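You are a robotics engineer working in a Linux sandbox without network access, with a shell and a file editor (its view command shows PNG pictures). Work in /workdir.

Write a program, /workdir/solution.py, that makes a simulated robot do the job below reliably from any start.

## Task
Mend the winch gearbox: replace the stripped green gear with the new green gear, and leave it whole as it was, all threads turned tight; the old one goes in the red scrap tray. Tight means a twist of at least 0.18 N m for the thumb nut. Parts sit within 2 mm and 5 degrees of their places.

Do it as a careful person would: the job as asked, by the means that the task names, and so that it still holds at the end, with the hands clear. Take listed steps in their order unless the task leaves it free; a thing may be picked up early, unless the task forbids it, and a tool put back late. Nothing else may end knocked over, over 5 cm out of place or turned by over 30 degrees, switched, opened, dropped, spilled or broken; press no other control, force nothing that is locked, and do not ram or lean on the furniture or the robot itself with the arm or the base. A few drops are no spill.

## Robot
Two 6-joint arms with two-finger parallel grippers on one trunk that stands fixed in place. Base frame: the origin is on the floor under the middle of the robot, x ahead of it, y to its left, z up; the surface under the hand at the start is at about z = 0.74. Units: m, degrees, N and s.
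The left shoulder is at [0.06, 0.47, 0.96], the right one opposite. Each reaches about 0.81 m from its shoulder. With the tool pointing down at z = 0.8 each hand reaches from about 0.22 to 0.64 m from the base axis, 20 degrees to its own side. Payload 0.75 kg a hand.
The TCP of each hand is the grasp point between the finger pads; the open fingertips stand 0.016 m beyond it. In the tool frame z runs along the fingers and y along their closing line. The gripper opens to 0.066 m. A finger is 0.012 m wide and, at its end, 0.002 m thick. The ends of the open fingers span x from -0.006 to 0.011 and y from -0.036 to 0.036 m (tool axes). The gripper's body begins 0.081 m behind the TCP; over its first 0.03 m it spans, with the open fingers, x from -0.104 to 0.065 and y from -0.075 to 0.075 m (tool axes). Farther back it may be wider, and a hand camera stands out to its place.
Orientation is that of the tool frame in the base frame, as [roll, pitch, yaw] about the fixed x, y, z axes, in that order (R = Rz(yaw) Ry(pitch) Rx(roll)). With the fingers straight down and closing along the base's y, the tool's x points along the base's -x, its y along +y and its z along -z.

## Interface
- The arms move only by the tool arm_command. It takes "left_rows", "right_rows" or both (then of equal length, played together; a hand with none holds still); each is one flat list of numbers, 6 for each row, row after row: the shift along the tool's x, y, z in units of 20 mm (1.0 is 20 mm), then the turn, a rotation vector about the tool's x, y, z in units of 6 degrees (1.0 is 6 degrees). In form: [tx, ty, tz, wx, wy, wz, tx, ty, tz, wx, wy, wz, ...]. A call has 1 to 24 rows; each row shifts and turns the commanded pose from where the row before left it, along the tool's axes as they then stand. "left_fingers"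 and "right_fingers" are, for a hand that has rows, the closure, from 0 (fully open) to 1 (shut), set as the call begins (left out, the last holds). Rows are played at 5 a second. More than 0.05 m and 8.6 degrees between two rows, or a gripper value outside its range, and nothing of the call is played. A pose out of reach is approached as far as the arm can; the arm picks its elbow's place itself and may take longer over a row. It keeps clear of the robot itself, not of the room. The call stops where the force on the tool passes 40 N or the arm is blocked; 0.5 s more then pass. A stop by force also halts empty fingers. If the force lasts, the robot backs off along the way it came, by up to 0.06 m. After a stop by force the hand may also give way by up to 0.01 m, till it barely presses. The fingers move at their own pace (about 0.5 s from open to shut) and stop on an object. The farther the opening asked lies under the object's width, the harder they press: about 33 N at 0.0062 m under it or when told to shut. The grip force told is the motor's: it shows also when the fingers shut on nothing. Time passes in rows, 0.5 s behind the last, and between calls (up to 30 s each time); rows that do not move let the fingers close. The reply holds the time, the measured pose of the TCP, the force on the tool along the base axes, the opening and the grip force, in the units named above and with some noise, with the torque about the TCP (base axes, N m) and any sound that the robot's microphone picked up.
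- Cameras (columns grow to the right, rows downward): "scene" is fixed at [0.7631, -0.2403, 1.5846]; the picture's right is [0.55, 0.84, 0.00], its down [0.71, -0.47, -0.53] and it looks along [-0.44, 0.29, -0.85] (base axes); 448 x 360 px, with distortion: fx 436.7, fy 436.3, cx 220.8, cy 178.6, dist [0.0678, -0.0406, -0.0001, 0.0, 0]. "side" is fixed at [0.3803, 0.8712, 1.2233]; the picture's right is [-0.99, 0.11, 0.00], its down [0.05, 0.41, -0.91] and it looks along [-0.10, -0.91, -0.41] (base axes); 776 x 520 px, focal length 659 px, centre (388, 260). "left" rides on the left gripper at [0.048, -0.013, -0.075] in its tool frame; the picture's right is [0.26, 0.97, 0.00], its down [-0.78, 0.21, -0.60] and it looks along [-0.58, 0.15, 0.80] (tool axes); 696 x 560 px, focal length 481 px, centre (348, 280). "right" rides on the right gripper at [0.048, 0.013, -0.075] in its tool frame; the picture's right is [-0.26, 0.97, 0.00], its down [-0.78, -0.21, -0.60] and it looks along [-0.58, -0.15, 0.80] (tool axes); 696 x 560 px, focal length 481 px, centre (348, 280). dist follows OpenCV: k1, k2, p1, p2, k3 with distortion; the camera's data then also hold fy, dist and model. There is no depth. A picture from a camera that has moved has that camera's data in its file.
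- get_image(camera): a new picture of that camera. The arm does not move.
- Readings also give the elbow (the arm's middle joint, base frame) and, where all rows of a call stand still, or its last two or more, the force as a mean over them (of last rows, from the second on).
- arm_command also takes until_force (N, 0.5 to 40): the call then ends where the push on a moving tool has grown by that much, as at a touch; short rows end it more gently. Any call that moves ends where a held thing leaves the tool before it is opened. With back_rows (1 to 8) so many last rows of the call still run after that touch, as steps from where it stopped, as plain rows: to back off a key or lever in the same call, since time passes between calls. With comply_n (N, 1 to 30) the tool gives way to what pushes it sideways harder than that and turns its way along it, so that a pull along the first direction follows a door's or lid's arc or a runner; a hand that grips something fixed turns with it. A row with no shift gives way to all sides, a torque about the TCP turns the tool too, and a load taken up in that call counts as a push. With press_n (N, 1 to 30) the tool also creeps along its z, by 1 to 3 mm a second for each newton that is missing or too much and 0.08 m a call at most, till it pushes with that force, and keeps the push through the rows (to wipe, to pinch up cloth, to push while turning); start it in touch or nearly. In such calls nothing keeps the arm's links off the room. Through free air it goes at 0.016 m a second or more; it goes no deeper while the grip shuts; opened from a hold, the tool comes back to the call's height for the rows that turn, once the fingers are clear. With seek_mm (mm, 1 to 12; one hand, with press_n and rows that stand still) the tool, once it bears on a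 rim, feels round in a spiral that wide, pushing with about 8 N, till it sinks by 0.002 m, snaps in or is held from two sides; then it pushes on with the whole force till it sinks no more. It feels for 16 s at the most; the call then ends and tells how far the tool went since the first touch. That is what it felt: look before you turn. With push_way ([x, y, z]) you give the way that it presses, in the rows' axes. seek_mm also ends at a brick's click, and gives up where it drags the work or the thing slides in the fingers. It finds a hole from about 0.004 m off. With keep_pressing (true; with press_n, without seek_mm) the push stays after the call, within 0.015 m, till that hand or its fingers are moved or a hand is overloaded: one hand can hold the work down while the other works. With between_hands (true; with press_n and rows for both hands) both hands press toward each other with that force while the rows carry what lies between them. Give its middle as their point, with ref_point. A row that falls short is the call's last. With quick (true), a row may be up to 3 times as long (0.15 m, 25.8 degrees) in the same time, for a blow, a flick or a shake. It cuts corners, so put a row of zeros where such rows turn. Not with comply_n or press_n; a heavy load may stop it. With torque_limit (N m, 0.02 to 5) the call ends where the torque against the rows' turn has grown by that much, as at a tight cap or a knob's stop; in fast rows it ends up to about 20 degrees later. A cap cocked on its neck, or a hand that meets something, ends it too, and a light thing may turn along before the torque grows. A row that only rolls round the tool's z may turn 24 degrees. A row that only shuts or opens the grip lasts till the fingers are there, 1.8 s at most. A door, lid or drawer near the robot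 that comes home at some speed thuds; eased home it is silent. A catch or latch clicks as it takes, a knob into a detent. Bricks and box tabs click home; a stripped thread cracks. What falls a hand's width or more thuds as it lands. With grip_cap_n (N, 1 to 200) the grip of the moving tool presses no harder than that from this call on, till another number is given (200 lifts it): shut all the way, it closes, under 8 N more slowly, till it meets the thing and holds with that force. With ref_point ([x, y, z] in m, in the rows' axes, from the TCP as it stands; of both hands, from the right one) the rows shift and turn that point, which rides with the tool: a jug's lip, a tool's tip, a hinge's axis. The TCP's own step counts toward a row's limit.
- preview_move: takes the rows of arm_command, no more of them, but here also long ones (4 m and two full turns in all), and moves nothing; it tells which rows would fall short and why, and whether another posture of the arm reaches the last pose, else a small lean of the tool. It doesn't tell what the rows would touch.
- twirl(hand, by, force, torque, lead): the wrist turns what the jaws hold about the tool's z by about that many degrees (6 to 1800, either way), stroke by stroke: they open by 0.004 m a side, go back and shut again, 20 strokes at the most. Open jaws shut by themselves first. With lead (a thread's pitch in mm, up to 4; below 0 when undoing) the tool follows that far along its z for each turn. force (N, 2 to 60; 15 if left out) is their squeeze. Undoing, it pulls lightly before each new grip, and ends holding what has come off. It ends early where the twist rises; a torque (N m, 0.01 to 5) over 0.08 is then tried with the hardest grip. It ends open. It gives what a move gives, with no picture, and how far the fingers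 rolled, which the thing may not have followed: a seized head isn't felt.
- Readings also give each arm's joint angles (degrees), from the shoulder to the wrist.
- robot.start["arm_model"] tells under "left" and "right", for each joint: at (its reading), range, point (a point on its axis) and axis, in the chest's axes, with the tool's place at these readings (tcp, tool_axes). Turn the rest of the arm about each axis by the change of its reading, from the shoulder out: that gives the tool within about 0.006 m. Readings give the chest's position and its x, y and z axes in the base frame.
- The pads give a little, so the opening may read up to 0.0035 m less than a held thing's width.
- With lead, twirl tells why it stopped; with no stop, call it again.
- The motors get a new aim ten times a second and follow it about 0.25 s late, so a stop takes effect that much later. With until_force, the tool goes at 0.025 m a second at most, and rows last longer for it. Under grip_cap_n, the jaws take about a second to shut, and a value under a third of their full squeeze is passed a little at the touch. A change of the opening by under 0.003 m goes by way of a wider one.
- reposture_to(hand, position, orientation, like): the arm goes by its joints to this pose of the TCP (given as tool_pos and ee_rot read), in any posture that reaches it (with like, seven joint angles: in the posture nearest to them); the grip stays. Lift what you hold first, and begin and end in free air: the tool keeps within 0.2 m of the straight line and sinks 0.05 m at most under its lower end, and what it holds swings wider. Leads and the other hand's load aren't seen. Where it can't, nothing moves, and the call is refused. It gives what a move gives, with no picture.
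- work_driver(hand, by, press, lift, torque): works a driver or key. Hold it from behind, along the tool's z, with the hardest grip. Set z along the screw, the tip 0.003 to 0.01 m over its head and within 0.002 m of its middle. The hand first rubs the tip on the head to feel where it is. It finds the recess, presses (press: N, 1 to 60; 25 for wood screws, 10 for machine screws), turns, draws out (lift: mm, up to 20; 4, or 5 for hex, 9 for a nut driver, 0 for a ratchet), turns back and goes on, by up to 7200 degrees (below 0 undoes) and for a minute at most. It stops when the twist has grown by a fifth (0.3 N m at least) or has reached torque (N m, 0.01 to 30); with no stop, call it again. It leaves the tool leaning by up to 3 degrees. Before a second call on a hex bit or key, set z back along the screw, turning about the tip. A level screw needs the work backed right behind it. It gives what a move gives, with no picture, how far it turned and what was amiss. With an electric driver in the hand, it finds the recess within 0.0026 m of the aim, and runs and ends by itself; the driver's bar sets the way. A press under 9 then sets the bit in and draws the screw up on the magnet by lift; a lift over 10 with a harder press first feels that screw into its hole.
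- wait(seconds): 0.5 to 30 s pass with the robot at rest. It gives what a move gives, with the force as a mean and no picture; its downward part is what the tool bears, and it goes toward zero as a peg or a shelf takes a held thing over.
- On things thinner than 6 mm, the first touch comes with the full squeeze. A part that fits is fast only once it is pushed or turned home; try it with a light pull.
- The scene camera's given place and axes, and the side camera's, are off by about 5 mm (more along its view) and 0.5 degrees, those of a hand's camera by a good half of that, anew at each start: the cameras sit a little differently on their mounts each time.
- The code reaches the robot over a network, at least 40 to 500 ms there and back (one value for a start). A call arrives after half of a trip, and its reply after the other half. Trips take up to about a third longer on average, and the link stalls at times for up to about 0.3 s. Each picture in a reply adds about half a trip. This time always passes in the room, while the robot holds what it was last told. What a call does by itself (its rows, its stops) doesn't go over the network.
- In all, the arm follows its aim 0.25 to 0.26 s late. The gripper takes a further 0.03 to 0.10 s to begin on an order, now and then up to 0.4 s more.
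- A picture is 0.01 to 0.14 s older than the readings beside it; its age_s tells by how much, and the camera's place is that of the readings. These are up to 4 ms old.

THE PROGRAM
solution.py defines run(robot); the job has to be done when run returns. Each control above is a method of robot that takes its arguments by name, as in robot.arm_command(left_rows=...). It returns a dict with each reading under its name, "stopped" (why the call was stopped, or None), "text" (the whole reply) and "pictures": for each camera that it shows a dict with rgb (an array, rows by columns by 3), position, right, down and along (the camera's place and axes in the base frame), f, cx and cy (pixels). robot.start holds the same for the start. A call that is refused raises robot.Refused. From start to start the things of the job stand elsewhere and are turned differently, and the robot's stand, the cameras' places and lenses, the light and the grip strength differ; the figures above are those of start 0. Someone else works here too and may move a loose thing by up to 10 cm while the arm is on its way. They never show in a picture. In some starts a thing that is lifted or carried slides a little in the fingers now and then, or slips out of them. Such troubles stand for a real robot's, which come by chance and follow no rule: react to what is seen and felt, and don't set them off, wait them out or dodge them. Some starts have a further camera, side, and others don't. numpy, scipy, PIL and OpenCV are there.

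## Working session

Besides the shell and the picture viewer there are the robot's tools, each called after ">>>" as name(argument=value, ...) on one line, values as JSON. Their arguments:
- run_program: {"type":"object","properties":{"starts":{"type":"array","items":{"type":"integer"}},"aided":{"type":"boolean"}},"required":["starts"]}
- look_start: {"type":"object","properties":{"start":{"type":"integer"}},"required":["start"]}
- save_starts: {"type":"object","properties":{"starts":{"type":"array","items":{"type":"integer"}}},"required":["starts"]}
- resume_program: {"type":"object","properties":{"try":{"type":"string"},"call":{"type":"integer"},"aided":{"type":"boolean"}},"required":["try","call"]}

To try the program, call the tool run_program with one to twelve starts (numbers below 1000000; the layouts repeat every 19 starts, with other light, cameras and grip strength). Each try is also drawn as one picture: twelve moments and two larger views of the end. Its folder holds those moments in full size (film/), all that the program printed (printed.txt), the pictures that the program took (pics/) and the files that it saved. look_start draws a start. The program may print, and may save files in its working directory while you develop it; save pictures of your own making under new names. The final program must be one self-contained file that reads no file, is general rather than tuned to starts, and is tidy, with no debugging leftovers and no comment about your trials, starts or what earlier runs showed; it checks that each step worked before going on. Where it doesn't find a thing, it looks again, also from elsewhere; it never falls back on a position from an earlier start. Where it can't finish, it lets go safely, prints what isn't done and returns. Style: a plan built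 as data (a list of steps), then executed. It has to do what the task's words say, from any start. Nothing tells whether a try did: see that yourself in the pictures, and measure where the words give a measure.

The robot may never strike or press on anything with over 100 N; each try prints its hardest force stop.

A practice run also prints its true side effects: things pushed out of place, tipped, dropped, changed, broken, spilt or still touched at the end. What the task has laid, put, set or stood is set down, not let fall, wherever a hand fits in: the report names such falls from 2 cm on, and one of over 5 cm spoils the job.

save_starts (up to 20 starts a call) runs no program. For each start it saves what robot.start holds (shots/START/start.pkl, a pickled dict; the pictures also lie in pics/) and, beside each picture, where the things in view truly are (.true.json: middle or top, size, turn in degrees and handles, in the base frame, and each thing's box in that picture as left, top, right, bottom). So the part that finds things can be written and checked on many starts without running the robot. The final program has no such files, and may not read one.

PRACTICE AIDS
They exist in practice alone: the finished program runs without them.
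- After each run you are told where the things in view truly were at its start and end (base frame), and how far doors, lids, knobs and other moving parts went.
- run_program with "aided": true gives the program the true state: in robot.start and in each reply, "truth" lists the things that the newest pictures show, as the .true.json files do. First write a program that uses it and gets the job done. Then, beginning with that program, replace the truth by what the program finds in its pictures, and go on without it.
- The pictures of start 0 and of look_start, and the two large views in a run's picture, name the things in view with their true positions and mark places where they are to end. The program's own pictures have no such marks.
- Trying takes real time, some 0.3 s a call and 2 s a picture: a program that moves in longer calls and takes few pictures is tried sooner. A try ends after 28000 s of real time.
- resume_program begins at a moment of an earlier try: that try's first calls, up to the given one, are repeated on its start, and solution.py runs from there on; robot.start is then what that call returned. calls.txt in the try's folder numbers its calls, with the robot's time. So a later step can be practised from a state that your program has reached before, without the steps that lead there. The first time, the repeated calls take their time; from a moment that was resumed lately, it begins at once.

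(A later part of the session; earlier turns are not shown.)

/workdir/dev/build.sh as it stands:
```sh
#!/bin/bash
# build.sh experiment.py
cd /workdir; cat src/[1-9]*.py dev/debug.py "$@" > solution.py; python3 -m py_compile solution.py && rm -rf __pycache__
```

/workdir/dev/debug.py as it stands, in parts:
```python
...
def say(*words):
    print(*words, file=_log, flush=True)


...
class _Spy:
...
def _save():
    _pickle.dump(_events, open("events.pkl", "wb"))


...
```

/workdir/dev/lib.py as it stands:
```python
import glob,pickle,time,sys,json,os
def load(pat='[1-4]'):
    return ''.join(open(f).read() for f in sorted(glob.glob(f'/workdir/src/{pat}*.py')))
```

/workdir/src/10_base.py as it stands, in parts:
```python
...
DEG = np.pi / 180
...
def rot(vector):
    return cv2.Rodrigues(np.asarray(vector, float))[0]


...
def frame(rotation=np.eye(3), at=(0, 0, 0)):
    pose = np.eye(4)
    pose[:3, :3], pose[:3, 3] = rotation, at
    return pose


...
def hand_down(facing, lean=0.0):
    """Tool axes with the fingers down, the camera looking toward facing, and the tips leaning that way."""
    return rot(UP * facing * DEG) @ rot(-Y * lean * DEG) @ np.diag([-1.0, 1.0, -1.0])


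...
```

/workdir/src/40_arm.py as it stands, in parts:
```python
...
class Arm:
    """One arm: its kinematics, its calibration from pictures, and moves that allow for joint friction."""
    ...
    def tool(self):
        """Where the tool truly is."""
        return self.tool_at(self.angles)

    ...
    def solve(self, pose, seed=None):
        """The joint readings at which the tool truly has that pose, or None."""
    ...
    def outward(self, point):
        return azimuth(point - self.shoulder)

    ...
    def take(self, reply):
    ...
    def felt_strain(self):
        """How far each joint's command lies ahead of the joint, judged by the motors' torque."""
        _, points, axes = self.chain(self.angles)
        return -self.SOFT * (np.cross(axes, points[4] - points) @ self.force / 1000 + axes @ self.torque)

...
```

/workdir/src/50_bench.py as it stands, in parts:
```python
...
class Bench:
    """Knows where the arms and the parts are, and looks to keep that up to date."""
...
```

View /workdir/runs/006_start0/film.png

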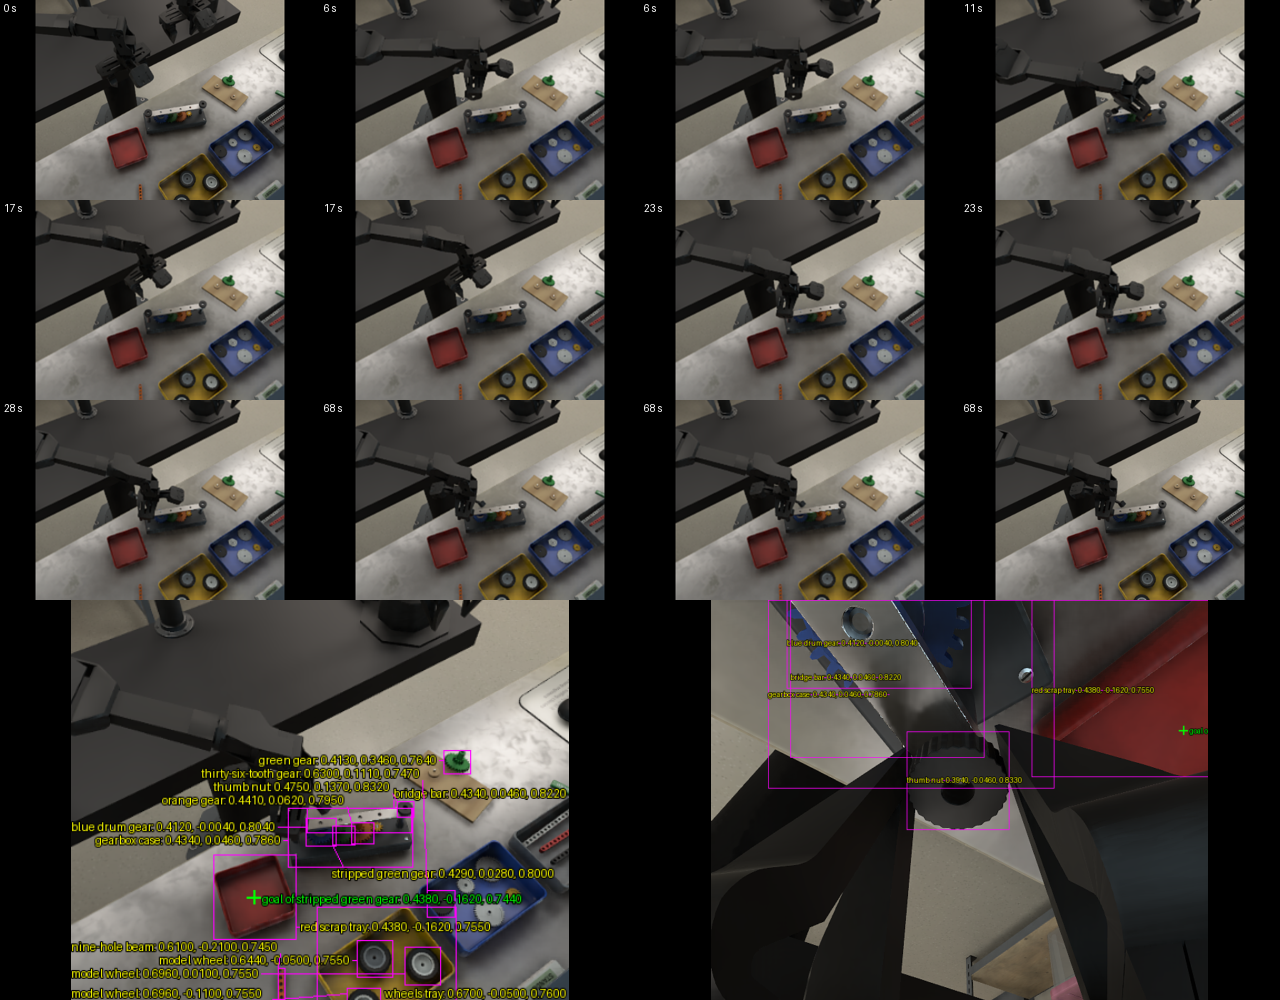

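```bash
cd /workdir/dev; cat > t4.py <<'E'
from lib import *
exec(load())
np.set_printoptions(precision=2,suppress=True,linewidth=220)
class R: pass
ev=pickle.load(open(sys.argv[1]+'/events.pkl','rb')); h=sys.argv[2]
R.start=ev[0][2]; a=Arm(R,h)
cmd=a.tool(); q=a.angles
for i,(n,args,r) in enumerate(ev[1:],1):
    if n=='get_image': continue
    for row in np.array(args.get(h+'_rows',[])).reshape(-1,6):
        cmd=cmd@frame(rot(row[3:]*6*DEG),row[:3]*20)
    a.take(r); q=a.solve(cmd,q)
    if q is None: q=a.angles
    print(i,n[:5],len(args.get(h+'_rows',[]))//6,'cmd',q/DEG,'got',a.angles/DEG,'lead',(q-a.angles)/DEG,'felt',a.felt_strain()/DEG)
E
python3 t4.py ../runs/006_start0 right;python3 t4.py ../runs/006_start3 right | tail -8
```

```text
1 arm_c 0 cmd [53.95 26.06 64.47 -0.03 90.41 53.7 ] got [53.99 26.06 64.62 -0.02 90.11 53.72] lead [-0.05  0.   -0.16 -0.01  0.3  -0.02] felt [ 0.02 -0.19  0.22  0.05 -0.2  -0.18]
2 arm_c 12 cmd [56.18 48.85 39.79 -0.   92.    2.01] got [56.03 48.63 39.7   0.01 92.09  2.2 ] lead [ 0.14  0.22  0.09 -0.01 -0.09 -0.19] felt [-0.03  0.38 -0.35 -0.05  0.21 -0.13]
4 arm_c 12 cmd [ 48.76  54.61  40.2    9.23  67.75 -52.5 ] got [ 48.77  54.58  39.79   9.3   68.1  -52.6 ] lead [-0.02  0.03  0.41 -0.07 -0.35  0.1 ] felt [ 0.15  0.58  0.1   0.14 -0.25  0.3 ]
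6 arm_c 23 cmd [ 63.39  37.44  68.57 -12.28  66.18  61.48] got [ 63.3   38.94  67.88 -12.21  66.31  61.3 ] lead [ 0.09 -1.5   0.7  -0.07 -0.13  0.18] felt [ 0.11 -1.25  0.24 -0.23  0.21 -0.27]
8 arm_c 13 cmd [55.64 52.45 41.84 -1.39 79.08  3.7 ] got [55.77 52.17 41.91 -1.59 79.04  3.8 ] lead [-0.13  0.29 -0.07  0.2   0.04 -0.1 ] felt [-0.08  0.74 -0.14  0.14  0.23  0.07]
10 arm_c 5 cmd [51.98 41.77 59.79 -1.3  76.86  2.45] got [52.   43.03 59.74 -1.22 76.82  2.52] lead [-0.01 -1.26  0.05 -0.08  0.04 -0.06] felt [-0.05 -1.21  0.2   0.16 -0.21  0.11]
11 arm_c 2 cmd [51.98 41.77 59.79 -1.3  76.86  2.45] got [51.99 42.89 60.08 -1.12 76.6   2.5 ] lead [-0.   -1.12 -0.3  -0.18  0.26 -0.05] felt [ 0.17 -1.09 -0.06  0.18  0.04  0.27]
13 arm_c 4 cmd [52.24 45.2  62.25 -1.7  72.6   2.68] got [52.16 44.93 61.67 -1.47 72.88  2.82] lead [ 0.07  0.28  0.58 -0.22 -0.28 -0.14] felt [ 0.06  0.47  0.15 -0.13 -0.23 -0.02]
14 arm_c 2 cmd [51.94 43.56 62.28 -1.74 72.51  2.42] got [52.04 44.89 61.73 -1.58 72.72  2.63] lead [-0.1  -1.33  0.55 -0.16 -0.21 -0.21] felt [-0.03 -1.04  0.11  0.12 -0.2  -0.07]
15 arm_c 2 cmd [52.24 43.52 61.57 -1.56 72.79  2.39] got [52.04 44.9  61.14 -1.6  73.32  2.28] lead [ 0.2  -1.37  0.43  0.04 -0.53  0.11] felt [-0.14 -0.9  -0.52  0.14  0.23 -0.11]
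16 arm_c 1 cmd [52.32 43.49 62.28 -1.48 72.27  2.71] got [52.05 44.88 61.31 -1.6  72.81  2.29] lead [ 0.27 -1.39  0.97  0.11 -0.55  0.41] felt [ 0.26 -0.78  0.32  0.22 -0.25  0.35]
17 arm_c 1 cmd [52.39 43.47 62.66 -1.41 72.25  3.01] got [52.2  44.86 62.18 -1.6  72.39  2.82] lead [ 0.19 -1.38  0.49  0.19 -0.15  0.19] felt [ 0.07 -1.07  0.28  0.08 -0.24  0.16]
19 twirl 0 cmd [52.39 43.47 62.66 -1.41 72.25  3.01] got [  52.81   44.66   63.31   -2.21   70.94 -174.61] lead [ -0.42  -1.19  -0.65   0.8    1.31 177.62] felt [ 0.27  0.17  0.19 -0.5  -0.24 -0.44]
10 arm_c 6 cmd [45.25 42.47 58.65 -3.66 79.   -1.57] got [45.25 43.86 58.21 -3.62 79.24 -1.51] lead [ 0.   -1.39  0.44 -0.04 -0.24 -0.06] felt [ 0.01 -0.84 -0.06 -0.03  0.18 -0.14]
11 arm_c 2 cmd [45.25 42.47 58.65 -3.66 79.   -1.57] got [45.25 43.8  58.24 -3.62 79.26 -1.51] lead [-0.   -1.33  0.4  -0.05 -0.26 -0.06] felt [ 0.03 -1.   -0.09  0.05  0.25  0.02]
13 arm_c 4 cmd [45.5  45.68 61.22 -3.99 74.61 -1.36] got [45.24 45.57 60.29 -3.78 75.42 -1.48] lead [ 0.27  0.11  0.93 -0.22 -0.81  0.12] felt [ 0.06  0.61  0.38 -0.1  -0.27 -0.14]
14 arm_c 2 cmd [45.74 44.03 61.78 -4.16 74.05 -1.17] got [45.47 45.55 61.05 -3.9  74.49 -1.31] lead [ 0.27 -1.53  0.72 -0.26 -0.44  0.14] felt [ 0.11 -1.12  0.2  -0.08 -0.23 -0.11]
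15 arm_c 2 cmd [45.74 43.88 61.07 -4.2  74.43 -1.16] got [45.59 45.54 60.5  -3.98 75.11 -1.17] lead [ 0.15 -1.67  0.58 -0.22 -0.68  0.01] felt [ 0.05 -0.98 -0.49 -0.08  0.29 -0.04]
16 arm_c 2 cmd [45.44 43.76 61.78 -4.01 74.16 -1.42] got [45.57 45.45 60.88 -4.   74.7  -1.21] lead [-0.13 -1.7   0.9  -0.01 -0.54 -0.21] felt [-0.18 -1.34  0.17 -0.1  -0.25 -0.01]
17 arm_c 2 cmd [45.34 43.71 61.07 -3.95 74.43 -1.52] got [45.48 45.43 60.78 -3.88 74.78 -1.38] lead [-0.14 -1.72  0.3  -0.07 -0.35 -0.14] felt [-0.1  -1.17 -0.36  0.13  0.02 -0.01]
19 twirl 0 cmd [45.34 43.71 61.07 -3.95 74.43 -1.52] got [  45.79   44.3    63.69   -4.62   72.09 -175.21] lead [ -0.45  -0.59  -2.62   0.66   2.34 173.69] felt [ 0.3   0.2  -0.17 -0.04  0.23 -0.12]
```

```bash
cd /workdir/dev; cat > t5.py <<'E'
from lib import *
exec(load())
np.set_printoptions(precision=2,suppress=True,linewidth=220,floatmode='fixed',sign=' ')
class R: pass
log=pickle.load(open(f'../runs/004_start3/log.pkl','rb'))
R.start=log[0][1]; h='right'; a=Arm(R,h)
for e in log:
    if e[0]=='go' and e[1]==h and e[5]=='step':
        a.take(e[4]); q=a.solve(frame(e[3],1000*e[2]))
        k=[0,1,2,4]
        print(1000*e[2],'cmd',q[k]/DEG,'got',a.angles[k]/DEG,'lead',(q-a.angles)[k]/DEG,'felt',a.felt_strain()[k]/DEG)
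E
python3 t5.py
```

```text
[376.00 -59.00 920.00] cmd [ 52.44  35.50  64.06  80.46] got [ 52.59  35.06  64.59  80.12] lead [-0.15  0.43 -0.53  0.34] felt [ 0.03  0.71 -0.36  0.29]
[379.00 -59.00 920.00] cmd [ 52.17  35.92  63.31  80.78] got [ 52.37  35.50  63.80  80.50] lead [-0.20  0.42 -0.49  0.28] felt [ 0.12  0.53 -0.41  0.27]
[382.00 -59.00 920.00] cmd [ 51.91  36.36  62.55  81.11] got [ 52.10  35.93  63.02  80.81] lead [-0.18  0.42 -0.47  0.30] felt [-0.13  0.62 -0.35  0.25]
[385.00 -59.00 920.00] cmd [ 51.66  36.80  61.76  81.45] got [ 51.87  36.33  62.39  81.08] lead [-0.22  0.47 -0.63  0.37] felt [-0.02  0.57 -0.42  0.28]
[388.00 -59.00 920.00] cmd [ 51.40  37.25  60.97  81.80] got [ 51.58  36.87  61.37  81.58] lead [-0.18  0.39 -0.40  0.22] felt [-0.04  0.66 -0.35  0.29]
[385.00 -59.00 920.00] cmd [ 51.66  36.80  61.76  81.45] got [ 51.57  36.89  61.49  81.51] lead [ 0.08 -0.09  0.27 -0.06] felt [ 0.06  0.17  0.41 -0.25]
[382.00 -59.00 920.00] cmd [ 51.91  36.36  62.54  81.11] got [ 51.69  36.87  62.27  81.18] lead [ 0.22 -0.51  0.27 -0.07] felt [ 0.12 -0.47  0.29 -0.26]
[379.00 -59.00 920.00] cmd [ 52.17  35.93  63.31  80.78] got [ 51.96  36.81  63.06  80.86] lead [ 0.21 -0.88  0.24 -0.07] felt [ 0.17 -0.89  0.17 -0.24]
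[376.00 -59.00 920.00] cmd [ 52.44  35.50  64.06  80.46] got [ 52.26  36.78  63.90  80.41] lead [ 0.17 -1.28  0.16  0.05] felt [ 0.16 -1.07  0.28 -0.27]
[373.00 -59.00 920.00] cmd [ 52.70  35.08  64.79  80.14] got [ 52.56  36.30  64.58  80.19] lead [ 0.14 -1.22  0.21 -0.05] felt [ 0.17 -1.00  0.43 -0.25]
[370.00 -59.00 920.00] cmd [ 52.97  34.66  65.52  79.83] got [ 52.71  35.82  65.44  79.86] lead [ 0.26 -1.16  0.08 -0.02] felt [ 0.00 -1.10  0.28 -0.30]
[367.00 -59.00 920.00] cmd [ 53.23  34.26  66.23  79.53] got [ 52.99  35.47  66.27  79.40] lead [ 0.24 -1.21 -0.04  0.13] felt [ 0.02 -1.00  0.25 -0.24]
[364.00 -59.00 920.00] cmd [ 53.50  33.86  66.92  79.24] got [ 53.24  35.15  66.79  79.22] lead [ 0.26 -1.29  0.13  0.02] felt [ 0.17 -1.10  0.27 -0.22]
[367.00 -59.00 920.00] cmd [ 53.23  34.26  66.23  79.53] got [ 53.30  35.07  66.80  79.12] lead [-0.07 -0.82 -0.57  0.41] felt [-0.04 -0.75 -0.55  0.26]
[370.00 -59.00 920.00] cmd [ 52.97  34.66  65.52  79.83] got [ 53.20  35.06  66.16  79.50] lead [-0.24 -0.39 -0.65  0.34] felt [-0.02 -0.37 -0.48  0.25]
[373.00 -59.00 920.00] cmd [ 52.70  35.08  64.79  80.14] got [ 52.88  35.08  65.53  79.72] lead [-0.18 -0.01 -0.73  0.43] felt [-0.20  0.14 -0.44  0.27]
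[373.00 -56.00 920.00] cmd [ 52.90  35.63  63.83  80.55] got [ 52.89  35.10  64.57  80.16] lead [ 0.01  0.53 -0.73  0.39] felt [ 0.19  0.57 -0.36  0.26]
[373.00 -53.00 920.00] cmd [ 53.10  36.19  62.84  80.98] got [ 52.88  35.69  63.51  80.61] lead [ 0.22  0.50 -0.67  0.37] felt [ 0.03  0.53 -0.39  0.30]
[373.00 -50.00 920.00] cmd [ 53.30  36.76  61.83  81.42] got [ 53.07  36.31  62.50  80.99] lead [ 0.22  0.46 -0.67  0.42] felt [-0.14  0.52 -0.45  0.27]
[373.00 -47.00 920.00] cmd [ 53.49  37.34  60.81  81.86] got [ 53.26  36.94  61.29  81.57] lead [ 0.23  0.40 -0.48  0.29] felt [ 0.07  0.53 -0.45  0.27]
[373.00 -44.00 920.00] cmd [ 53.68  37.94  59.75  82.33] got [ 53.42  37.42  60.47  81.97] lead [ 0.26  0.51 -0.72  0.36] felt [ 0.16  0.67 -0.37  0.28]
[373.00 -47.00 920.00] cmd [ 53.49  37.34  60.81  81.87] got [ 53.43  37.40  60.59  81.89] lead [ 0.06 -0.06  0.22 -0.02] felt [-0.05  0.00  0.32 -0.23]
[373.00 -50.00 920.00] cmd [ 53.30  36.76  61.83  81.42] got [ 53.44  37.38  61.57  81.46] lead [-0.15 -0.62  0.27 -0.04] felt [ 0.04 -0.42  0.28 -0.26]
[373.00 -53.00 920.00] cmd [ 53.10  36.19  62.84  80.98] got [ 53.27  37.37  62.55  81.08] lead [-0.17 -1.18  0.29 -0.10] felt [-0.05 -1.00  0.24 -0.30]
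[373.00 -56.00 920.00] cmd [ 52.90  35.63  63.83  80.56] got [ 53.06  37.13  63.31  80.70] lead [-0.16 -1.50  0.52 -0.15] felt [ 0.08 -1.10  0.28 -0.29]
[373.00 -59.00 920.00] cmd [ 52.70  35.08  64.79  80.14] got [ 52.88  36.40  64.59  80.11] lead [-0.18 -1.33  0.20  0.03] felt [ 0.04 -1.17  0.23 -0.29]
[373.00 -62.00 920.00] cmd [ 52.50  34.53  65.74  79.74] got [ 52.64  35.88  65.39  79.81] lead [-0.14 -1.34  0.36 -0.07] felt [-0.00 -1.16  0.34 -0.24]
[373.00 -65.00 920.00] cmd [ 52.29  34.00  66.67  79.34] got [ 52.47  35.39  66.39  79.39] lead [-0.17 -1.39  0.29 -0.04] felt [ 0.07 -1.12  0.25 -0.29]
[373.00 -68.00 920.00] cmd [ 52.09  33.47  67.59  78.96] got [ 52.29  34.78  67.38  78.93] lead [-0.20 -1.31  0.21  0.03] felt [ 0.08 -1.09  0.30 -0.28]
[373.00 -65.00 920.00] cmd [ 52.29  34.00  66.67  79.34] got [ 52.29  34.70  67.09  79.09] lead [ 0.00 -0.70 -0.42  0.25] felt [-0.10 -0.57 -0.52  0.28]
[373.00 -62.00 920.00] cmd [ 52.50  34.53  65.74  79.74] got [ 52.29  34.70  66.53  79.31] lead [ 0.20 -0.17 -0.79  0.43] felt [-0.02 -0.13 -0.46  0.26]
[373.00 -59.00 920.00] cmd [ 52.70  35.08  64.79  80.14] got [ 52.44  34.74  65.48  79.77] lead [ 0.26  0.34 -0.68  0.37] felt [ 0.15  0.42 -0.43  0.28]
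[373.00 -59.00 923.00] cmd [ 52.70  34.96  64.42  80.64] got [ 52.51  34.76  64.97  80.29] lead [ 0.19  0.20 -0.55  0.34] felt [ 0.27  0.24 -0.45  0.29]
[373.00 -59.00 926.00] cmd [ 52.70  34.85  64.03  81.13] got [ 52.52  34.78  64.68  80.72] lead [ 0.18  0.07 -0.64  0.41] felt [-0.02  0.19 -0.41  0.26]
[373.00 -59.00 929.00] cmd [ 52.70  34.74  63.64  81.64] got [ 52.51  34.77  64.48  81.17] lead [ 0.19 -0.03 -0.84  0.46] felt [-0.15  0.09 -0.40  0.28]
[373.00 -59.00 932.00] cmd [ 52.70  34.64  63.23  82.14] got [ 52.53  34.79  63.72  81.83] lead [ 0.17 -0.15 -0.48  0.30] felt [ 0.06  0.09 -0.43  0.26]
[373.00 -59.00 935.00] cmd [ 52.70  34.55  62.82  82.65] got [ 52.52  34.79  63.28  82.29] lead [ 0.18 -0.25 -0.46  0.35] felt [ 0.00 -0.11 -0.49  0.27]
[373.00 -59.00 932.00] cmd [ 52.70  34.64  63.24  82.14] got [ 52.51  34.77  63.30  82.10] lead [ 0.19 -0.13 -0.06  0.04] felt [-0.04 -0.02  0.12 -0.28]
[373.00 -59.00 929.00] cmd [ 52.70  34.74  63.64  81.63] got [ 52.53  34.76  63.51  81.62] lead [ 0.17 -0.02  0.13  0.01] felt [-0.11  0.02  0.41 -0.25]
[373.00 -59.00 926.00] cmd [ 52.70  34.85  64.03  81.13] got [ 52.54  34.77  63.89  81.12] lead [ 0.16  0.08  0.15  0.02] felt [ 0.15  0.06  0.29 -0.26]
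[373.00 -59.00 923.00] cmd [ 52.70  34.96  64.42  80.64] got [ 52.53  34.76  64.27  80.60] lead [ 0.17  0.19  0.15  0.03] felt [-0.05  0.35  0.43 -0.24]
[373.00 -59.00 920.00] cmd [ 52.70  35.08  64.80  80.14] got [ 52.54  34.75  64.77  80.11] lead [ 0.16  0.32  0.03  0.03] felt [-0.05  0.31  0.41 -0.28]
[373.00 -59.00 917.00] cmd [ 52.70  35.20  65.16  79.65] got [ 52.55  34.78  64.99  79.71] lead [ 0.15  0.42  0.18 -0.06] felt [ 0.03  0.73  0.49 -0.28]
[373.00 -59.00 914.00] cmd [ 52.70  35.33  65.52  79.17] got [ 52.54  34.91  65.20  79.29] lead [ 0.16  0.42  0.32 -0.12] felt [-0.15  0.54  0.34 -0.26]
[373.00 -59.00 911.00] cmd [ 52.70  35.46  65.87  78.68] got [ 52.56  35.14  65.61  78.78] lead [ 0.14  0.32  0.26 -0.10] felt [ 0.08  0.45  0.17 -0.31]
[373.00 -59.00 914.00] cmd [ 52.70  35.33  65.52  79.17] got [ 52.58  35.18  65.59  78.81] lead [ 0.12  0.14 -0.06  0.36] felt [-0.00  0.35 -0.07  0.27]
[373.00 -59.00 917.00] cmd [ 52.70  35.20  65.17  79.65] got [ 52.57  35.17  65.57  79.31] lead [ 0.13  0.03 -0.41  0.34] felt [ 0.04  0.45 -0.31  0.27]
[373.00 -59.00 920.00] cmd [ 52.70  35.08  64.79  80.14] got [ 52.58  35.18  65.30  79.80] lead [ 0.12 -0.10 -0.51  0.35] felt [ 0.05  0.12 -0.45  0.26]
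```

```bash
cd /workdir; cat > dev/x2.py <<'E'

def run(robot):
    robot = _Spy(robot)
    try:
        go(robot)
    except Exception:
        import traceback; say(traceback.format_exc())
    _save()

def go(robot):
    b = Bench(robot)
    arm = b.arms[1]
    at = np.array([398., -46, 900])
    pose = frame(hand_down(arm.outward(at)), at)
    arm.go(pose)
    Z = [0.0] * 6
    def send(rows):
        robot.arm_command(right_rows=[float(v) for r in rows for v in r])
    for i in range(4): send([Z])
    for axis, size in ((0, 0.5), (2, 0.5)):
        for sign, n in ((1, 14), (-1, 22)):
            for i in range(n):
                r = np.zeros(6); r[axis] = sign * size / 20
                send([r, Z, Z])
    for sign, n in ((1, 6), (-1, 6)):
        for i in range(n):
            r = np.zeros(6); r[0] = sign * 3 / 20
            send([r]); send([Z]); send([Z, Z, Z])
E
dev/build.sh dev/x2.py
```

```text
(no output)
```

>>> run_program(starts=[0])

```text
start 0: the program ran to its end; ended at 141 s after 113 calls; force stops 0; side effects: none; picture: runs/007_start0/film.png
truly, at the start (base frame, m): gearbox case middle [0.437, 0.046, 0.786], turned -113.0 degrees; orange gear middle [0.444, 0.063, 0.795], turned -113.0 degrees; green gear middle [0.413, 0.346, 0.764], turned -134.0 degrees; blue drum gear middle [0.416, -0.004, 0.804], turned -113.0 degrees; bridge bar middle [0.437, 0.046, 0.822], turned -113.0 degrees; thumb nut middle [0.475, 0.138, 0.832], turned -113.0 degrees; thumb nut middle [0.398, -0.046, 0.832], turned -113.0 degrees; stripped green gear middle [0.432, 0.028, 0.8], turned -113.0 degrees; winch scrap top [0.438, -0.162, 0.744], turned -102.0 degrees; red scrap tray middle [0.438, -0.162, 0.755], turned -102.0 degrees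; peg board middle [0.446, 0.295, 0.752], turned -75.0 degrees; model wheel middle [0.644, -0.05, 0.755], turned -58.0 degrees; nine-hole beam middle [0.61, -0.21, 0.745], turned -28.0 degrees; wheels tray middle [0.67, -0.05, 0.76], turned -90.0 degrees; thirty-six-tooth gear middle [0.63, 0.111, 0.747], turned -78.0 degrees; twenty-four-tooth gear middle [0.63, 0.17, 0.747], turned -50.0 degrees
truly, at the end (base frame, m): gearbox case middle [0.437, 0.046, 0.786], turned -113.0 degrees; orange gear middle [0.444, 0.063, 0.795], turned -113.0 degrees; green gear middle [0.413, 0.346, 0.764], turned -134.0 degrees; blue drum gear middle [0.416, -0.004, 0.804], turned -113.0 degrees; bridge bar middle [0.437, 0.046, 0.822], turned -113.0 degrees; thumb nut middle [0.475, 0.138, 0.832], turned -113.0 degrees; thumb nut middle [0.398, -0.046, 0.832], turned -113.0 degrees; stripped green gear middle [0.432, 0.028, 0.8], turned -113.0 degrees; winch scrap top [0.438, -0.162, 0.744], turned -102.0 degrees; red scrap tray middle [0.438, -0.162, 0.755], turned -102.0 degrees; model wheel middle [0.644, -0.05, 0.755], turned -58.0 degrees; wheels tray middle [0.67, -0.05, 0.76], turned -90.0 degrees; nine-hole beam middle [0.61, -0.21, 0.745], turned -28.0 degrees; thirty-six-tooth gear middle [0.63, 0.111, 0.747], turned -78.0 degrees; model wheel middle [0.696, 0.01, 0.755], turned -52.0 degrees; model wheel middle [0.696, -0.11, 0.755], turned -62.0 degrees
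```

```bash
cd /workdir/dev; sed -i "s/    print(i,n\[:5\].*/    k=[0,1,2,4]; print(i,len(args.get(h+'_rows',[]))\/\/6,'cmd',q[k]\/DEG,'lead',(q-a.angles)[k]\/DEG,'felt',a.felt_strain()[k]\/DEG,'err',apply(inv(cmd),a.tool()[:3,3]))/; s/linewidth=220/linewidth=220,floatmode='fixed',sign=' '/" t4.py; python3 t4.py ../runs/007_start0 right
```

```text
1 11 cmd [ 51.29  42.93  55.73  81.70] lead [-0.07  0.20  0.33 -0.80] felt [ 0.08  0.67 -0.28 -0.27] err [ 1.19  0.66 -3.62]
2 1 cmd [ 51.29  42.93  55.73  81.70] lead [-0.06  0.20  0.32 -0.69] felt [-0.16  0.46 -0.21 -0.23] err [ 0.84  0.56 -3.54]
3 1 cmd [ 51.29  42.93  55.73  81.70] lead [-0.06  0.17  0.36 -0.69] felt [-0.08  0.34 -0.23 -0.20] err [ 0.71  0.55 -3.47]
4 1 cmd [ 51.29  42.93  55.73  81.70] lead [-0.05  0.16  0.36 -0.69] felt [-0.17  0.33 -0.19 -0.17] err [ 0.71  0.48 -3.38]
5 1 cmd [ 51.29  42.93  55.73  81.70] lead [-0.05  0.15  0.38 -0.68] felt [-0.08  0.50 -0.10 -0.18] err [ 0.63  0.47 -3.38]
6 3 cmd [ 51.29  42.80  55.97  81.59] lead [-0.04  0.01  0.62 -0.78] felt [ 0.01  0.37 -0.15 -0.17] err [ 0.09  0.40 -3.30]
7 3 cmd [ 51.29  42.67  56.21  81.48] lead [-0.04 -0.14  0.85 -0.68] felt [-0.12  0.34  0.37 -0.22] err [-1.07  0.40 -3.12]
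8 3 cmd [ 51.29  42.54  56.45  81.37] lead [-0.05 -0.28  1.08 -0.79] felt [-0.07  0.10  0.22 -0.24] err [-1.53  0.47 -2.94]
9 3 cmd [ 51.29  42.41  56.69  81.27] lead [-0.05 -0.39  1.26 -0.86] felt [-0.15  0.11  0.16 -0.24] err [-1.92  0.49 -2.81]
10 3 cmd [ 51.29  42.28  56.93  81.16] lead [-0.06 -0.56  1.12 -0.73] felt [ 0.19  0.04  0.40 -0.21] err [-1.61  0.56 -0.53]
11 3 cmd [ 51.29  42.15  57.16  81.05] lead [-0.05 -0.66  1.23 -0.77] felt [-0.16 -0.32  0.16 -0.25] err [-1.86  0.54 -0.12]
12 3 cmd [ 51.29  42.02  57.40  80.95] lead [-0.06 -0.78  1.08 -0.67] felt [-0.14 -0.22  0.29 -0.18] err [-1.41  0.57  1.81]
13 3 cmd [ 51.29  41.89  57.63  80.84] lead [-0.06 -0.88  1.25 -0.76] felt [-0.05 -0.44  0.13 -0.27] err [-1.75  0.58  1.83]
14 3 cmd [ 51.29  41.77  57.86  80.74] lead [-0.05 -1.00  1.06 -0.67] felt [-0.08 -0.48  0.28 -0.21] err [-1.11  0.51  3.93]
15 3 cmd [ 51.29  41.64  58.09  80.63] lead [-0.06 -1.12  1.19 -0.68] felt [ 0.04 -0.45  0.25 -0.25] err [-1.54  0.58  4.34]
16 3 cmd [ 51.29  41.51  58.32  80.53] lead [-0.05 -1.25  1.03 -0.67] felt [-0.19 -0.53  0.35 -0.23] err [-0.71  0.46  6.44]
17 3 cmd [ 51.29  41.39  58.55  80.42] lead [-0.06 -1.32  0.98 -0.65] felt [ 0.03 -0.97  0.14 -0.23] err [-0.50  0.58  7.31]
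18 3 cmd [ 51.29  41.26  58.78  80.32] lead [-0.06 -1.43  0.86 -0.60] felt [-0.12 -0.98  0.23 -0.26] err [ 0.01  0.57  9.04]
19 3 cmd [ 51.29  41.14  59.01  80.22] lead [-0.06 -1.49  0.59 -0.48] felt [ 0.03 -1.22  0.13 -0.15] err [  0.84   0.57  10.91]
20 3 cmd [ 51.29  41.26  58.78  80.32] lead [-0.06 -1.33  0.37 -0.37] felt [ 0.04 -0.86 -0.07 -0.01] err [  1.26   0.57  10.52]
21 3 cmd [ 51.29  41.39  58.55  80.42] lead [-0.06 -1.19  0.17 -0.27] felt [-0.12 -1.06 -0.33  0.08] err [  1.61   0.62  10.25]
22 3 cmd [ 51.29  41.51  58.32  80.53] lead [-0.08 -1.03  0.22 -0.36] felt [-0.12 -0.60 -0.43  0.25] err [ 1.46  0.80  8.49]
23 3 cmd [ 51.29  41.64  58.09  80.63] lead [-0.08 -0.87  0.01 -0.24] felt [ 0.09 -0.56 -0.41  0.22] err [ 1.80  0.78  8.10]
24 3 cmd [ 51.29  41.77  57.86  80.74] lead [-0.05 -0.72  0.06 -0.19] felt [ 0.18 -0.38 -0.48  0.22] err [ 1.23  0.49  6.46]
25 3 cmd [ 51.29  41.89  57.63  80.84] lead [-0.05 -0.60 -0.07 -0.18] felt [ 0.11 -0.39 -0.43  0.24] err [ 1.61  0.47  5.95]
26 3 cmd [ 51.29  42.02  57.40  80.95] lead [-0.04 -0.46  0.20 -0.28] felt [ 0.14 -0.14 -0.28  0.16] err [ 0.64  0.39  3.35]
27 3 cmd [ 51.29  42.15  57.16  81.05] lead [-0.04 -0.33 -0.03 -0.14] felt [-0.15 -0.22 -0.13  0.07] err [ 0.98  0.37  3.22]
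28 3 cmd [ 51.29  42.28  56.93  81.16] lead [-0.04 -0.19  0.00 -0.18] felt [ 0.00  0.07 -0.38  0.24] err [ 0.84  0.44  1.75]
29 3 cmd [ 51.29  42.41  56.69  81.27] lead [-0.04 -0.06 -0.18 -0.13] felt [ 0.00  0.11 -0.33  0.21] err [ 1.31  0.43  1.53]
30 3 cmd [ 51.29  42.54  56.45  81.37] lead [-0.05  0.07 -0.05 -0.13] felt [-0.25  0.28 -0.38  0.22] err [ 0.58  0.57 -0.39]
31 3 cmd [ 51.29  42.67  56.21  81.48] lead [-0.05  0.20 -0.27 -0.01] felt [-0.04  0.36 -0.33  0.24] err [ 0.99  0.55 -0.48]
32 3 cmd [ 51.29  42.80  55.97  81.59] lead [-0.06  0.29 -0.33 -0.02] felt [ 0.03  0.50 -0.29  0.22] err [ 1.16  0.58 -1.00]
33 3 cmd [ 51.29  42.93  55.73  81.70] lead [-0.05  0.42 -0.57  0.13] felt [ 0.02  0.43 -0.26  0.23] err [ 1.50  0.57 -1.04]
34 3 cmd [ 51.29  43.07  55.49  81.81] lead [-0.06  0.25  0.00 -0.19] felt [-0.23  0.67 -0.31  0.23] err [ 0.38  0.65 -2.40]
35 3 cmd [ 51.29  43.20  55.24  81.92] lead [-0.06  0.34 -0.16 -0.08] felt [ 0.02  0.52 -0.32  0.21] err [ 0.59  0.63 -2.39]
36 3 cmd [ 51.29  43.33  55.00  82.03] lead [-0.05  0.13  0.41 -0.47] felt [ 0.06  0.53 -0.38  0.23] err [-0.19  0.49 -3.31]
37 3 cmd [ 51.29  43.47  54.75  82.15] lead [-0.04  0.10  0.44 -0.49] felt [ 0.07  0.60 -0.30  0.23] err [-0.22  0.45 -3.18]
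38 3 cmd [ 51.29  43.60  54.50  82.26] lead [-0.05  0.09  0.27 -0.36] felt [ 0.12  0.45 -0.41  0.11] err [ 0.03  0.49 -2.24]
39 3 cmd [ 51.29  43.74  54.25  82.37] lead [-0.05  0.23  0.04 -0.24] felt [ 0.03  0.67 -0.29  0.14] err [ 0.44  0.48 -2.33]
40 3 cmd [ 51.30  43.88  54.00  82.49] lead [-0.07  0.25  0.12 -0.31] felt [ 0.10  0.61 -0.32  0.23] err [ 0.31  0.78 -3.03]
41 3 cmd [ 51.30  44.01  53.75  82.60] lead [-0.07  0.24  0.14 -0.30] felt [-0.07  0.71 -0.27  0.24] err [ 0.21  0.74 -3.02]
42 3 cmd [ 51.30  44.03  53.81  82.52] lead [-0.08  0.25  0.21 -0.38] felt [ 0.01  0.70 -0.21  0.20] err [ 0.16  0.80 -3.53]
43 3 cmd [ 51.30  44.05  53.87  82.44] lead [-0.04  0.11  0.38 -0.48] felt [ 0.03  0.67 -0.27  0.16] err [-0.03  0.46 -2.98]
44 3 cmd [ 51.30  44.07  53.94  82.36] lead [-0.06 -0.02  0.53 -0.57] felt [ 0.04  0.54 -0.31  0.04] err [-0.21  0.63 -2.60]
45 3 cmd [ 51.30  44.09  54.00  82.28] lead [-0.07  0.00  0.60 -0.61] felt [ 0.08  0.65 -0.21  0.00] err [-0.38  0.68 -3.14]
46 3 cmd [ 51.30  44.10  54.06  82.20] lead [-0.07  0.01  0.68 -0.68] felt [-0.00  0.50 -0.23  0.01] err [-0.46  0.67 -3.64]
47 3 cmd [ 51.30  44.12  54.12  82.12] lead [-0.06 -0.00  0.79 -0.69] felt [-0.04  0.32  0.19 -0.22] err [-0.86  0.79 -4.07]
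48 3 cmd [ 51.30  44.14  54.18  82.04] lead [-0.05  0.03  0.78 -0.74] felt [ 0.06  0.18  0.10 -0.20] err [-0.73  0.75 -4.37]
49 3 cmd [ 51.30  44.16  54.25  81.96] lead [-0.05  0.00  0.86 -0.85] felt [ 0.05  0.25  0.13 -0.20] err [-0.66  0.82 -4.50]
50 3 cmd [ 51.30  44.18  54.31  81.88] lead [-0.06 -0.00  0.93 -0.91] felt [-0.14  0.60  0.25 -0.21] err [-0.75  0.93 -4.82]
51 3 cmd [ 51.30  44.20  54.37  81.80] lead [-0.06  0.01  0.60 -0.58] felt [ 0.03  0.34  0.36 -0.21] err [-0.52  0.89 -3.23]
52 3 cmd [ 51.30  44.22  54.43  81.72] lead [-0.06  0.03  0.61 -0.61] felt [-0.13  0.25  0.27 -0.20] err [-0.49  0.90 -3.51]
53 3 cmd [ 51.30  44.24  54.49  81.64] lead [-0.06  0.03  0.69 -0.64] felt [-0.07  0.41  0.23 -0.23] err [-0.70  0.95 -3.87]
54 3 cmd [ 51.30  44.26  54.55  81.56] lead [-0.04  0.06  0.64 -0.66] felt [ 0.03  0.26  0.10 -0.21] err [-0.49  0.71 -3.92]
55 3 cmd [ 51.30  44.28  54.61  81.48] lead [-0.04  0.07  0.69 -0.73] felt [ 0.02  0.41  0.10 -0.18] err [-0.44  0.65 -4.24]
56 3 cmd [ 51.30  44.26  54.55  81.56] lead [-0.04  0.03  0.63 -0.64] felt [ 0.03  0.53  0.13 -0.23] err [-0.44  0.65 -3.56]
57 3 cmd [ 51.30  44.24  54.49  81.64] lead [-0.04 -0.02  0.59 -0.57] felt [-0.22  0.36  0.07 -0.10] err [-0.48  0.65 -2.90]
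58 3 cmd [ 51.30  44.22  54.43  81.72] lead [-0.05 -0.05  0.56 -0.47] felt [-0.13  0.24  0.03 -0.11] err [-0.67  0.75 -2.41]
59 3 cmd [ 51.30  44.20  54.37  81.80] lead [-0.05 -0.08  0.50 -0.39] felt [-0.03  0.37  0.07  0.13] err [-0.66  0.75 -1.82]
60 3 cmd [ 51.30  44.18  54.31  81.88] lead [-0.05 -0.11  0.44 -0.30] felt [-0.08  0.47  0.06  0.07] err [-0.66  0.75 -1.23]
61 3 cmd [ 51.30  44.16  54.25  81.96] lead [-0.05 -0.13  0.38 -0.22] felt [-0.02  0.19 -0.14  0.24] err [-0.66  0.75 -0.73]
62 3 cmd [ 51.30  44.14  54.18  82.04] lead [-0.05 -0.18  0.38 -0.36] felt [-0.22  0.17 -0.29  0.25] err [-0.13  0.81 -0.24]
63 3 cmd [ 51.30  44.12  54.12  82.12] lead [-0.04 -0.19  0.33 -0.28] felt [-0.09  0.22 -0.21  0.20] err [-0.17  0.74  0.17]
64 3 cmd [ 51.30  44.10  54.06  82.20] lead [-0.03 -0.22  0.29 -0.29] felt [-0.12 -0.12 -0.18  0.22] err [ 0.05  0.68  0.57]
65 3 cmd [ 51.30  44.09  54.00  82.28] lead [-0.03 -0.23  0.23 -0.21] felt [-0.08  0.02  0.04  0.16] err [ 0.05  0.68  1.07]
66 3 cmd [ 51.30  44.07  53.94  82.36] lead [-0.05 -0.24  0.12 -0.22] felt [ 0.09 -0.05 -0.13  0.22] err [ 0.53  0.88  1.64]
67 3 cmd [ 51.30  44.05  53.87  82.44] lead [-0.06 -0.26  0.07 -0.14] felt [ 0.03 -0.19 -0.17  0.24] err [ 0.48  0.93  2.14]
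68 3 cmd [ 51.30  44.03  53.81  82.52] lead [-0.05 -0.29  0.10 -0.25] felt [ 0.04  0.21 -0.32  0.22] err [ 0.78  0.84  2.22]
69 3 cmd [ 51.30  44.01  53.75  82.60] lead [-0.07 -0.33  0.10 -0.20] felt [ 0.08 -0.01 -0.27  0.21] err [ 0.65  0.96  2.62]
70 3 cmd [ 51.30  43.99  53.69  82.69] lead [-0.04 -0.31  0.10 -0.29] felt [-0.07  0.04 -0.38  0.25] err [ 0.94  0.72  2.45]
71 3 cmd [ 51.30  43.98  53.62  82.77] lead [-0.04 -0.35  0.10 -0.24] felt [ 0.20  0.06 -0.28  0.22] err [ 0.77  0.71  2.75]
72 3 cmd [ 51.30  43.96  53.56  82.85] lead [-0.06 -0.39  0.43 -0.38] felt [-0.04  0.11 -0.41  0.22] err [-0.05  0.88  1.46]
73 3 cmd [ 51.30  43.94  53.49  82.93] lead [-0.06 -0.40  0.41 -0.32] felt [-0.15  0.18 -0.33  0.20] err [-0.15  0.86  1.70]
74 3 cmd [ 51.30  43.93  53.43  83.01] lead [-0.04 -0.40  0.35 -0.25] felt [-0.21 -0.09 -0.11  0.19] err [-0.15  0.79  2.02]
75 3 cmd [ 51.30  43.91  53.36  83.09] lead [-0.04 -0.44  0.34 -0.19] felt [-0.04 -0.19 -0.14  0.14] err [-0.23  0.79  2.51]
76 3 cmd [ 51.30  43.89  53.30  83.18] lead [-0.02 -0.42  0.27 -0.24] felt [ 0.16 -0.17 -0.21  0.23] err [ 0.18  0.58  2.65]
77 3 cmd [ 51.30  43.87  53.23  83.26] lead [-0.03 -0.44  0.21 -0.16] felt [-0.06 -0.10 -0.18  0.23] err [ 0.13  0.64  3.06]
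78 1 cmd [ 51.29  43.05  54.74  82.57] lead [-0.04 -1.25  1.02 -0.71] felt [ 0.03 -0.86  0.18 -0.25] err [-0.41  0.77  6.64]
79 1 cmd [ 51.29  43.05  54.74  82.57] lead [-0.03 -1.23  0.84 -0.66] felt [-0.20 -0.92  0.17 -0.25] err [ 0.12  0.69  7.33]
80 3 cmd [ 51.29  43.05  54.74  82.57] lead [-0.04 -1.21  0.83 -0.67] felt [ 0.01 -0.87  0.17 -0.22] err [ 0.20  0.70  7.24]
81 1 cmd [ 51.29  42.25  56.20  81.91] lead [-0.07 -1.50  0.83 -0.69] felt [ 0.08 -1.11  0.27 -0.18] err [ 0.57  1.04  9.95]
82 1 cmd [ 51.29  42.25  56.20  81.91] lead [-0.08 -1.49  0.78 -0.65] felt [-0.01 -1.29  0.12 -0.19] err [  0.60   1.05  10.08]
83 3 cmd [ 51.29  42.25  56.20  81.91] lead [-0.08 -1.42  0.71 -0.62] felt [-0.17 -1.03  0.22 -0.19] err [ 0.72  1.05  9.76]
84 1 cmd [ 51.29  41.48  57.62  81.27] lead [-0.07 -1.67  1.06 -0.73] felt [ 0.07 -1.41  0.12 -0.21] err [-0.16  0.94 10.28]
85 1 cmd [ 51.29  41.48  57.62  81.27] lead [-0.07 -1.52  0.72 -0.54] felt [ 0.01 -1.17  0.24 -0.26] err [  0.46   0.95  10.55]
86 3 cmd [ 51.29  41.48  57.62  81.27] lead [-0.06 -1.48  0.65 -0.50] felt [ 0.11 -1.06  0.19 -0.24] err [  0.60   0.90  10.53]
87 1 cmd [ 51.29  40.72  58.99  80.66] lead [-0.05 -1.63  0.91 -0.55] felt [ 0.02 -0.98  0.35 -0.25] err [-0.23  0.74 10.58]
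88 1 cmd [ 51.29  40.72  58.99  80.66] lead [-0.05 -1.60  0.87 -0.56] felt [ 0.13 -1.14  0.23 -0.22] err [-0.10  0.75 10.43]
89 3 cmd [ 51.29  40.72  58.99  80.66] lead [-0.05 -1.55  0.81 -0.54] felt [-0.14 -1.10  0.22 -0.20] err [  0.07   0.77  10.27]
90 1 cmd [ 51.29  39.98  60.33  80.06] lead [-0.07 -1.60  0.93 -0.67] felt [ 0.02 -1.26  0.15 -0.24] err [  0.03   0.94  10.10]
91 1 cmd [ 51.29  39.98  60.33  80.06] lead [-0.07 -1.59  0.92 -0.68] felt [ 0.04 -1.23  0.12 -0.26] err [  0.07   1.01  10.01]
92 3 cmd [ 51.29  39.98  60.33  80.06] lead [-0.07 -1.54  0.89 -0.66] felt [ 0.06 -1.04  0.23 -0.21] err [ 0.08  0.95  9.73]
93 1 cmd [ 51.29  39.25  61.63  79.48] lead [-0.07 -1.48  0.82 -0.65] felt [ 0.05 -1.43  0.10 -0.25] err [ 0.25  0.96  9.52]
94 1 cmd [ 51.29  39.25  61.63  79.48] lead [-0.06 -1.45  0.79 -0.65] felt [ 0.11 -1.07  0.23 -0.22] err [ 0.33  0.96  9.36]
95 3 cmd [ 51.29  39.25  61.63  79.48] lead [-0.05 -1.39  0.71 -0.55] felt [ 0.04 -0.99  0.24 -0.21] err [ 0.25  0.89  9.21]
96 1 cmd [ 51.29  39.98  60.33  80.06] lead [-0.02 -0.68 -0.24 -0.11] felt [-0.13 -0.49 -0.48  0.22] err [ 2.20  0.58  7.56]
97 1 cmd [ 51.29  39.98  60.33  80.06] lead [-0.04 -0.65 -0.08 -0.14] felt [-0.11 -0.39 -0.42  0.23] err [ 1.57  0.71  6.44]
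98 3 cmd [ 51.29  39.98  60.33  80.06] lead [-0.04 -0.62 -0.06 -0.15] felt [-0.06 -0.40 -0.42  0.23] err [ 1.48  0.69  6.08]
99 1 cmd [ 51.29  40.72  58.99  80.66] lead [-0.04  0.11 -0.01 -0.22] felt [ 0.07  0.26 -0.47  0.24] err [ 0.68  0.76 -0.99]
100 1 cmd [ 51.29  40.72  58.99  80.66] lead [-0.04  0.08  0.06 -0.25] felt [ 0.18  0.57 -0.28  0.24] err [ 0.51  0.74 -1.10]
101 3 cmd [ 51.29  40.72  58.99  80.66] lead [-0.04  0.06  0.10 -0.25] felt [ 0.11  0.42 -0.32  0.22] err [ 0.38  0.73 -1.13]
102 1 cmd [ 51.29  41.48  57.62  81.27] lead [-0.04  0.38 -0.29 -0.02] felt [-0.07  0.59 -0.36  0.22] err [ 0.93  0.74 -2.09]
103 1 cmd [ 51.29  41.48  57.62  81.27] lead [-0.03  0.38 -0.29 -0.01] felt [-0.07  0.47 -0.44  0.21] err [ 0.89  0.67 -2.10]
104 3 cmd [ 51.29  41.48  57.62  81.27] lead [-0.03  0.35 -0.22 -0.03] felt [ 0.02  0.56 -0.30  0.19] err [ 0.72  0.65 -2.12]
105 1 cmd [ 51.29  42.25  56.20  81.91] lead [-0.03  0.15  0.22 -0.26] felt [-0.06  0.54 -0.37  0.25] err [-0.15  0.63 -2.52]
106 1 cmd [ 51.29  42.25  56.20  81.91] lead [-0.02  0.13  0.28 -0.29] felt [ 0.06  0.68 -0.24  0.23] err [-0.27  0.56 -2.63]
107 3 cmd [ 51.29  42.25  56.20  81.91] lead [-0.03  0.10  0.31 -0.30] felt [-0.02  0.46 -0.33  0.22] err [-0.37  0.62 -2.56]
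108 1 cmd [ 51.29  43.05  54.74  82.57] lead [-0.03  0.17  0.16 -0.25] felt [ 0.12  0.50 -0.39  0.23] err [ 0.03  0.60 -2.46]
109 1 cmd [ 51.29  43.05  54.74  82.57] lead [-0.03  0.14  0.24 -0.30] felt [ 0.02  0.73 -0.26  0.22] err [-0.11  0.66 -2.56]
110 3 cmd [ 51.29  43.05  54.74  82.57] lead [-0.03  0.14  0.26 -0.29] felt [-0.15  0.53 -0.28  0.16] err [-0.20  0.64 -2.65]
111 1 cmd [ 51.30  43.88  53.23  83.26] lead [-0.02  0.19  0.14 -0.23] felt [-0.00  0.65 -0.25  0.25] err [ 0.05  0.50 -2.53]
112 1 cmd [ 51.30  43.88  53.23  83.26] lead [-0.01  0.19  0.16 -0.23] felt [ 0.07  0.69 -0.24  0.22] err [-0.04  0.48 -2.62]
113 3 cmd [ 51.30  43.88  53.23  83.26] lead [-0.02  0.17  0.22 -0.26] felt [-0.02  0.26 -0.45  0.24] err [-0.17  0.54 -2.73]
```

```bash
cd /workdir/dev; cat > t6.py <<'E'
from lib import *
exec(load())
import matplotlib; matplotlib.use('Agg'); import matplotlib.pyplot as plt
np.set_printoptions(precision=3,suppress=True,linewidth=220,floatmode='fixed',sign=' ')
class R: pass
ev=pickle.load(open('../runs/007_start0/events.pkl','rb')); h='right'
R.start=ev[0][2]; a=Arm(R,h)
cmd=a.tool(); q=a.angles; L=[];F=[];Q=[];G=[];P=[];C=[]
for i,(n,args,r) in enumerate(ev[1:],1):
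    for row in np.array(args.get(h+'_rows',[])).reshape(-1,6):
        cmd=cmd@frame(rot(row[3:]*6*DEG),row[:3]*20)
    a.take(r); q=a.solve(cmd,q); k=[1,2,4]
    L.append((q-a.angles)[k]/DEG);F.append((a.felt_strain()/a.SOFT)[k]);Q.append(q[k]/DEG);G.append(a.angles[k]/DEG);P.append(a.tool()[:3,3]);C.append(cmd[:3,3])
L,F,Q,G,P,C=map(np.array,(L,F,Q,G,P,C))
A=np.c_[L,np.ones(len(L))]; x=np.linalg.lstsq(A,F,rcond=None)[0]; print(x.T,(A@x-F).std(0),F.std(0))
fig,ax=plt.subplots(5,1,figsize=(15,13))
for j in range(3):
    ax[j].plot(Q[:,j]-Q[0,j],'k.-');ax[j].plot(G[:,j]-Q[0,j],'r.-');ax[j].plot(G[:,j]-Q[0,j]+F[:,j]*[.36,.41,1][j],'g.-');ax[j].grid()
rad=lambda P:np.linalg.norm(P[:,:2]-a.shoulder[:2],axis=1)
ax[3].plot(rad(C),'k.-');ax[3].plot(rad(P),'r.-');ax[4].plot(C[:,2],'k.-');ax[4].plot(P[:,2],'r.-')
plt.tight_layout();plt.savefig('m.png',dpi=90)
E
python3 t6.py
```

```text
Traceback (most recent call last):
  File "/workdir/dev/t6.py", line 3, in <module>
    import matplotlib; matplotlib.use('Agg'); import matplotlib.pyplot as plt
    ^^^^^^^^^^^^^^^^^
ModuleNotFoundError: No module named 'matplotlib'
```

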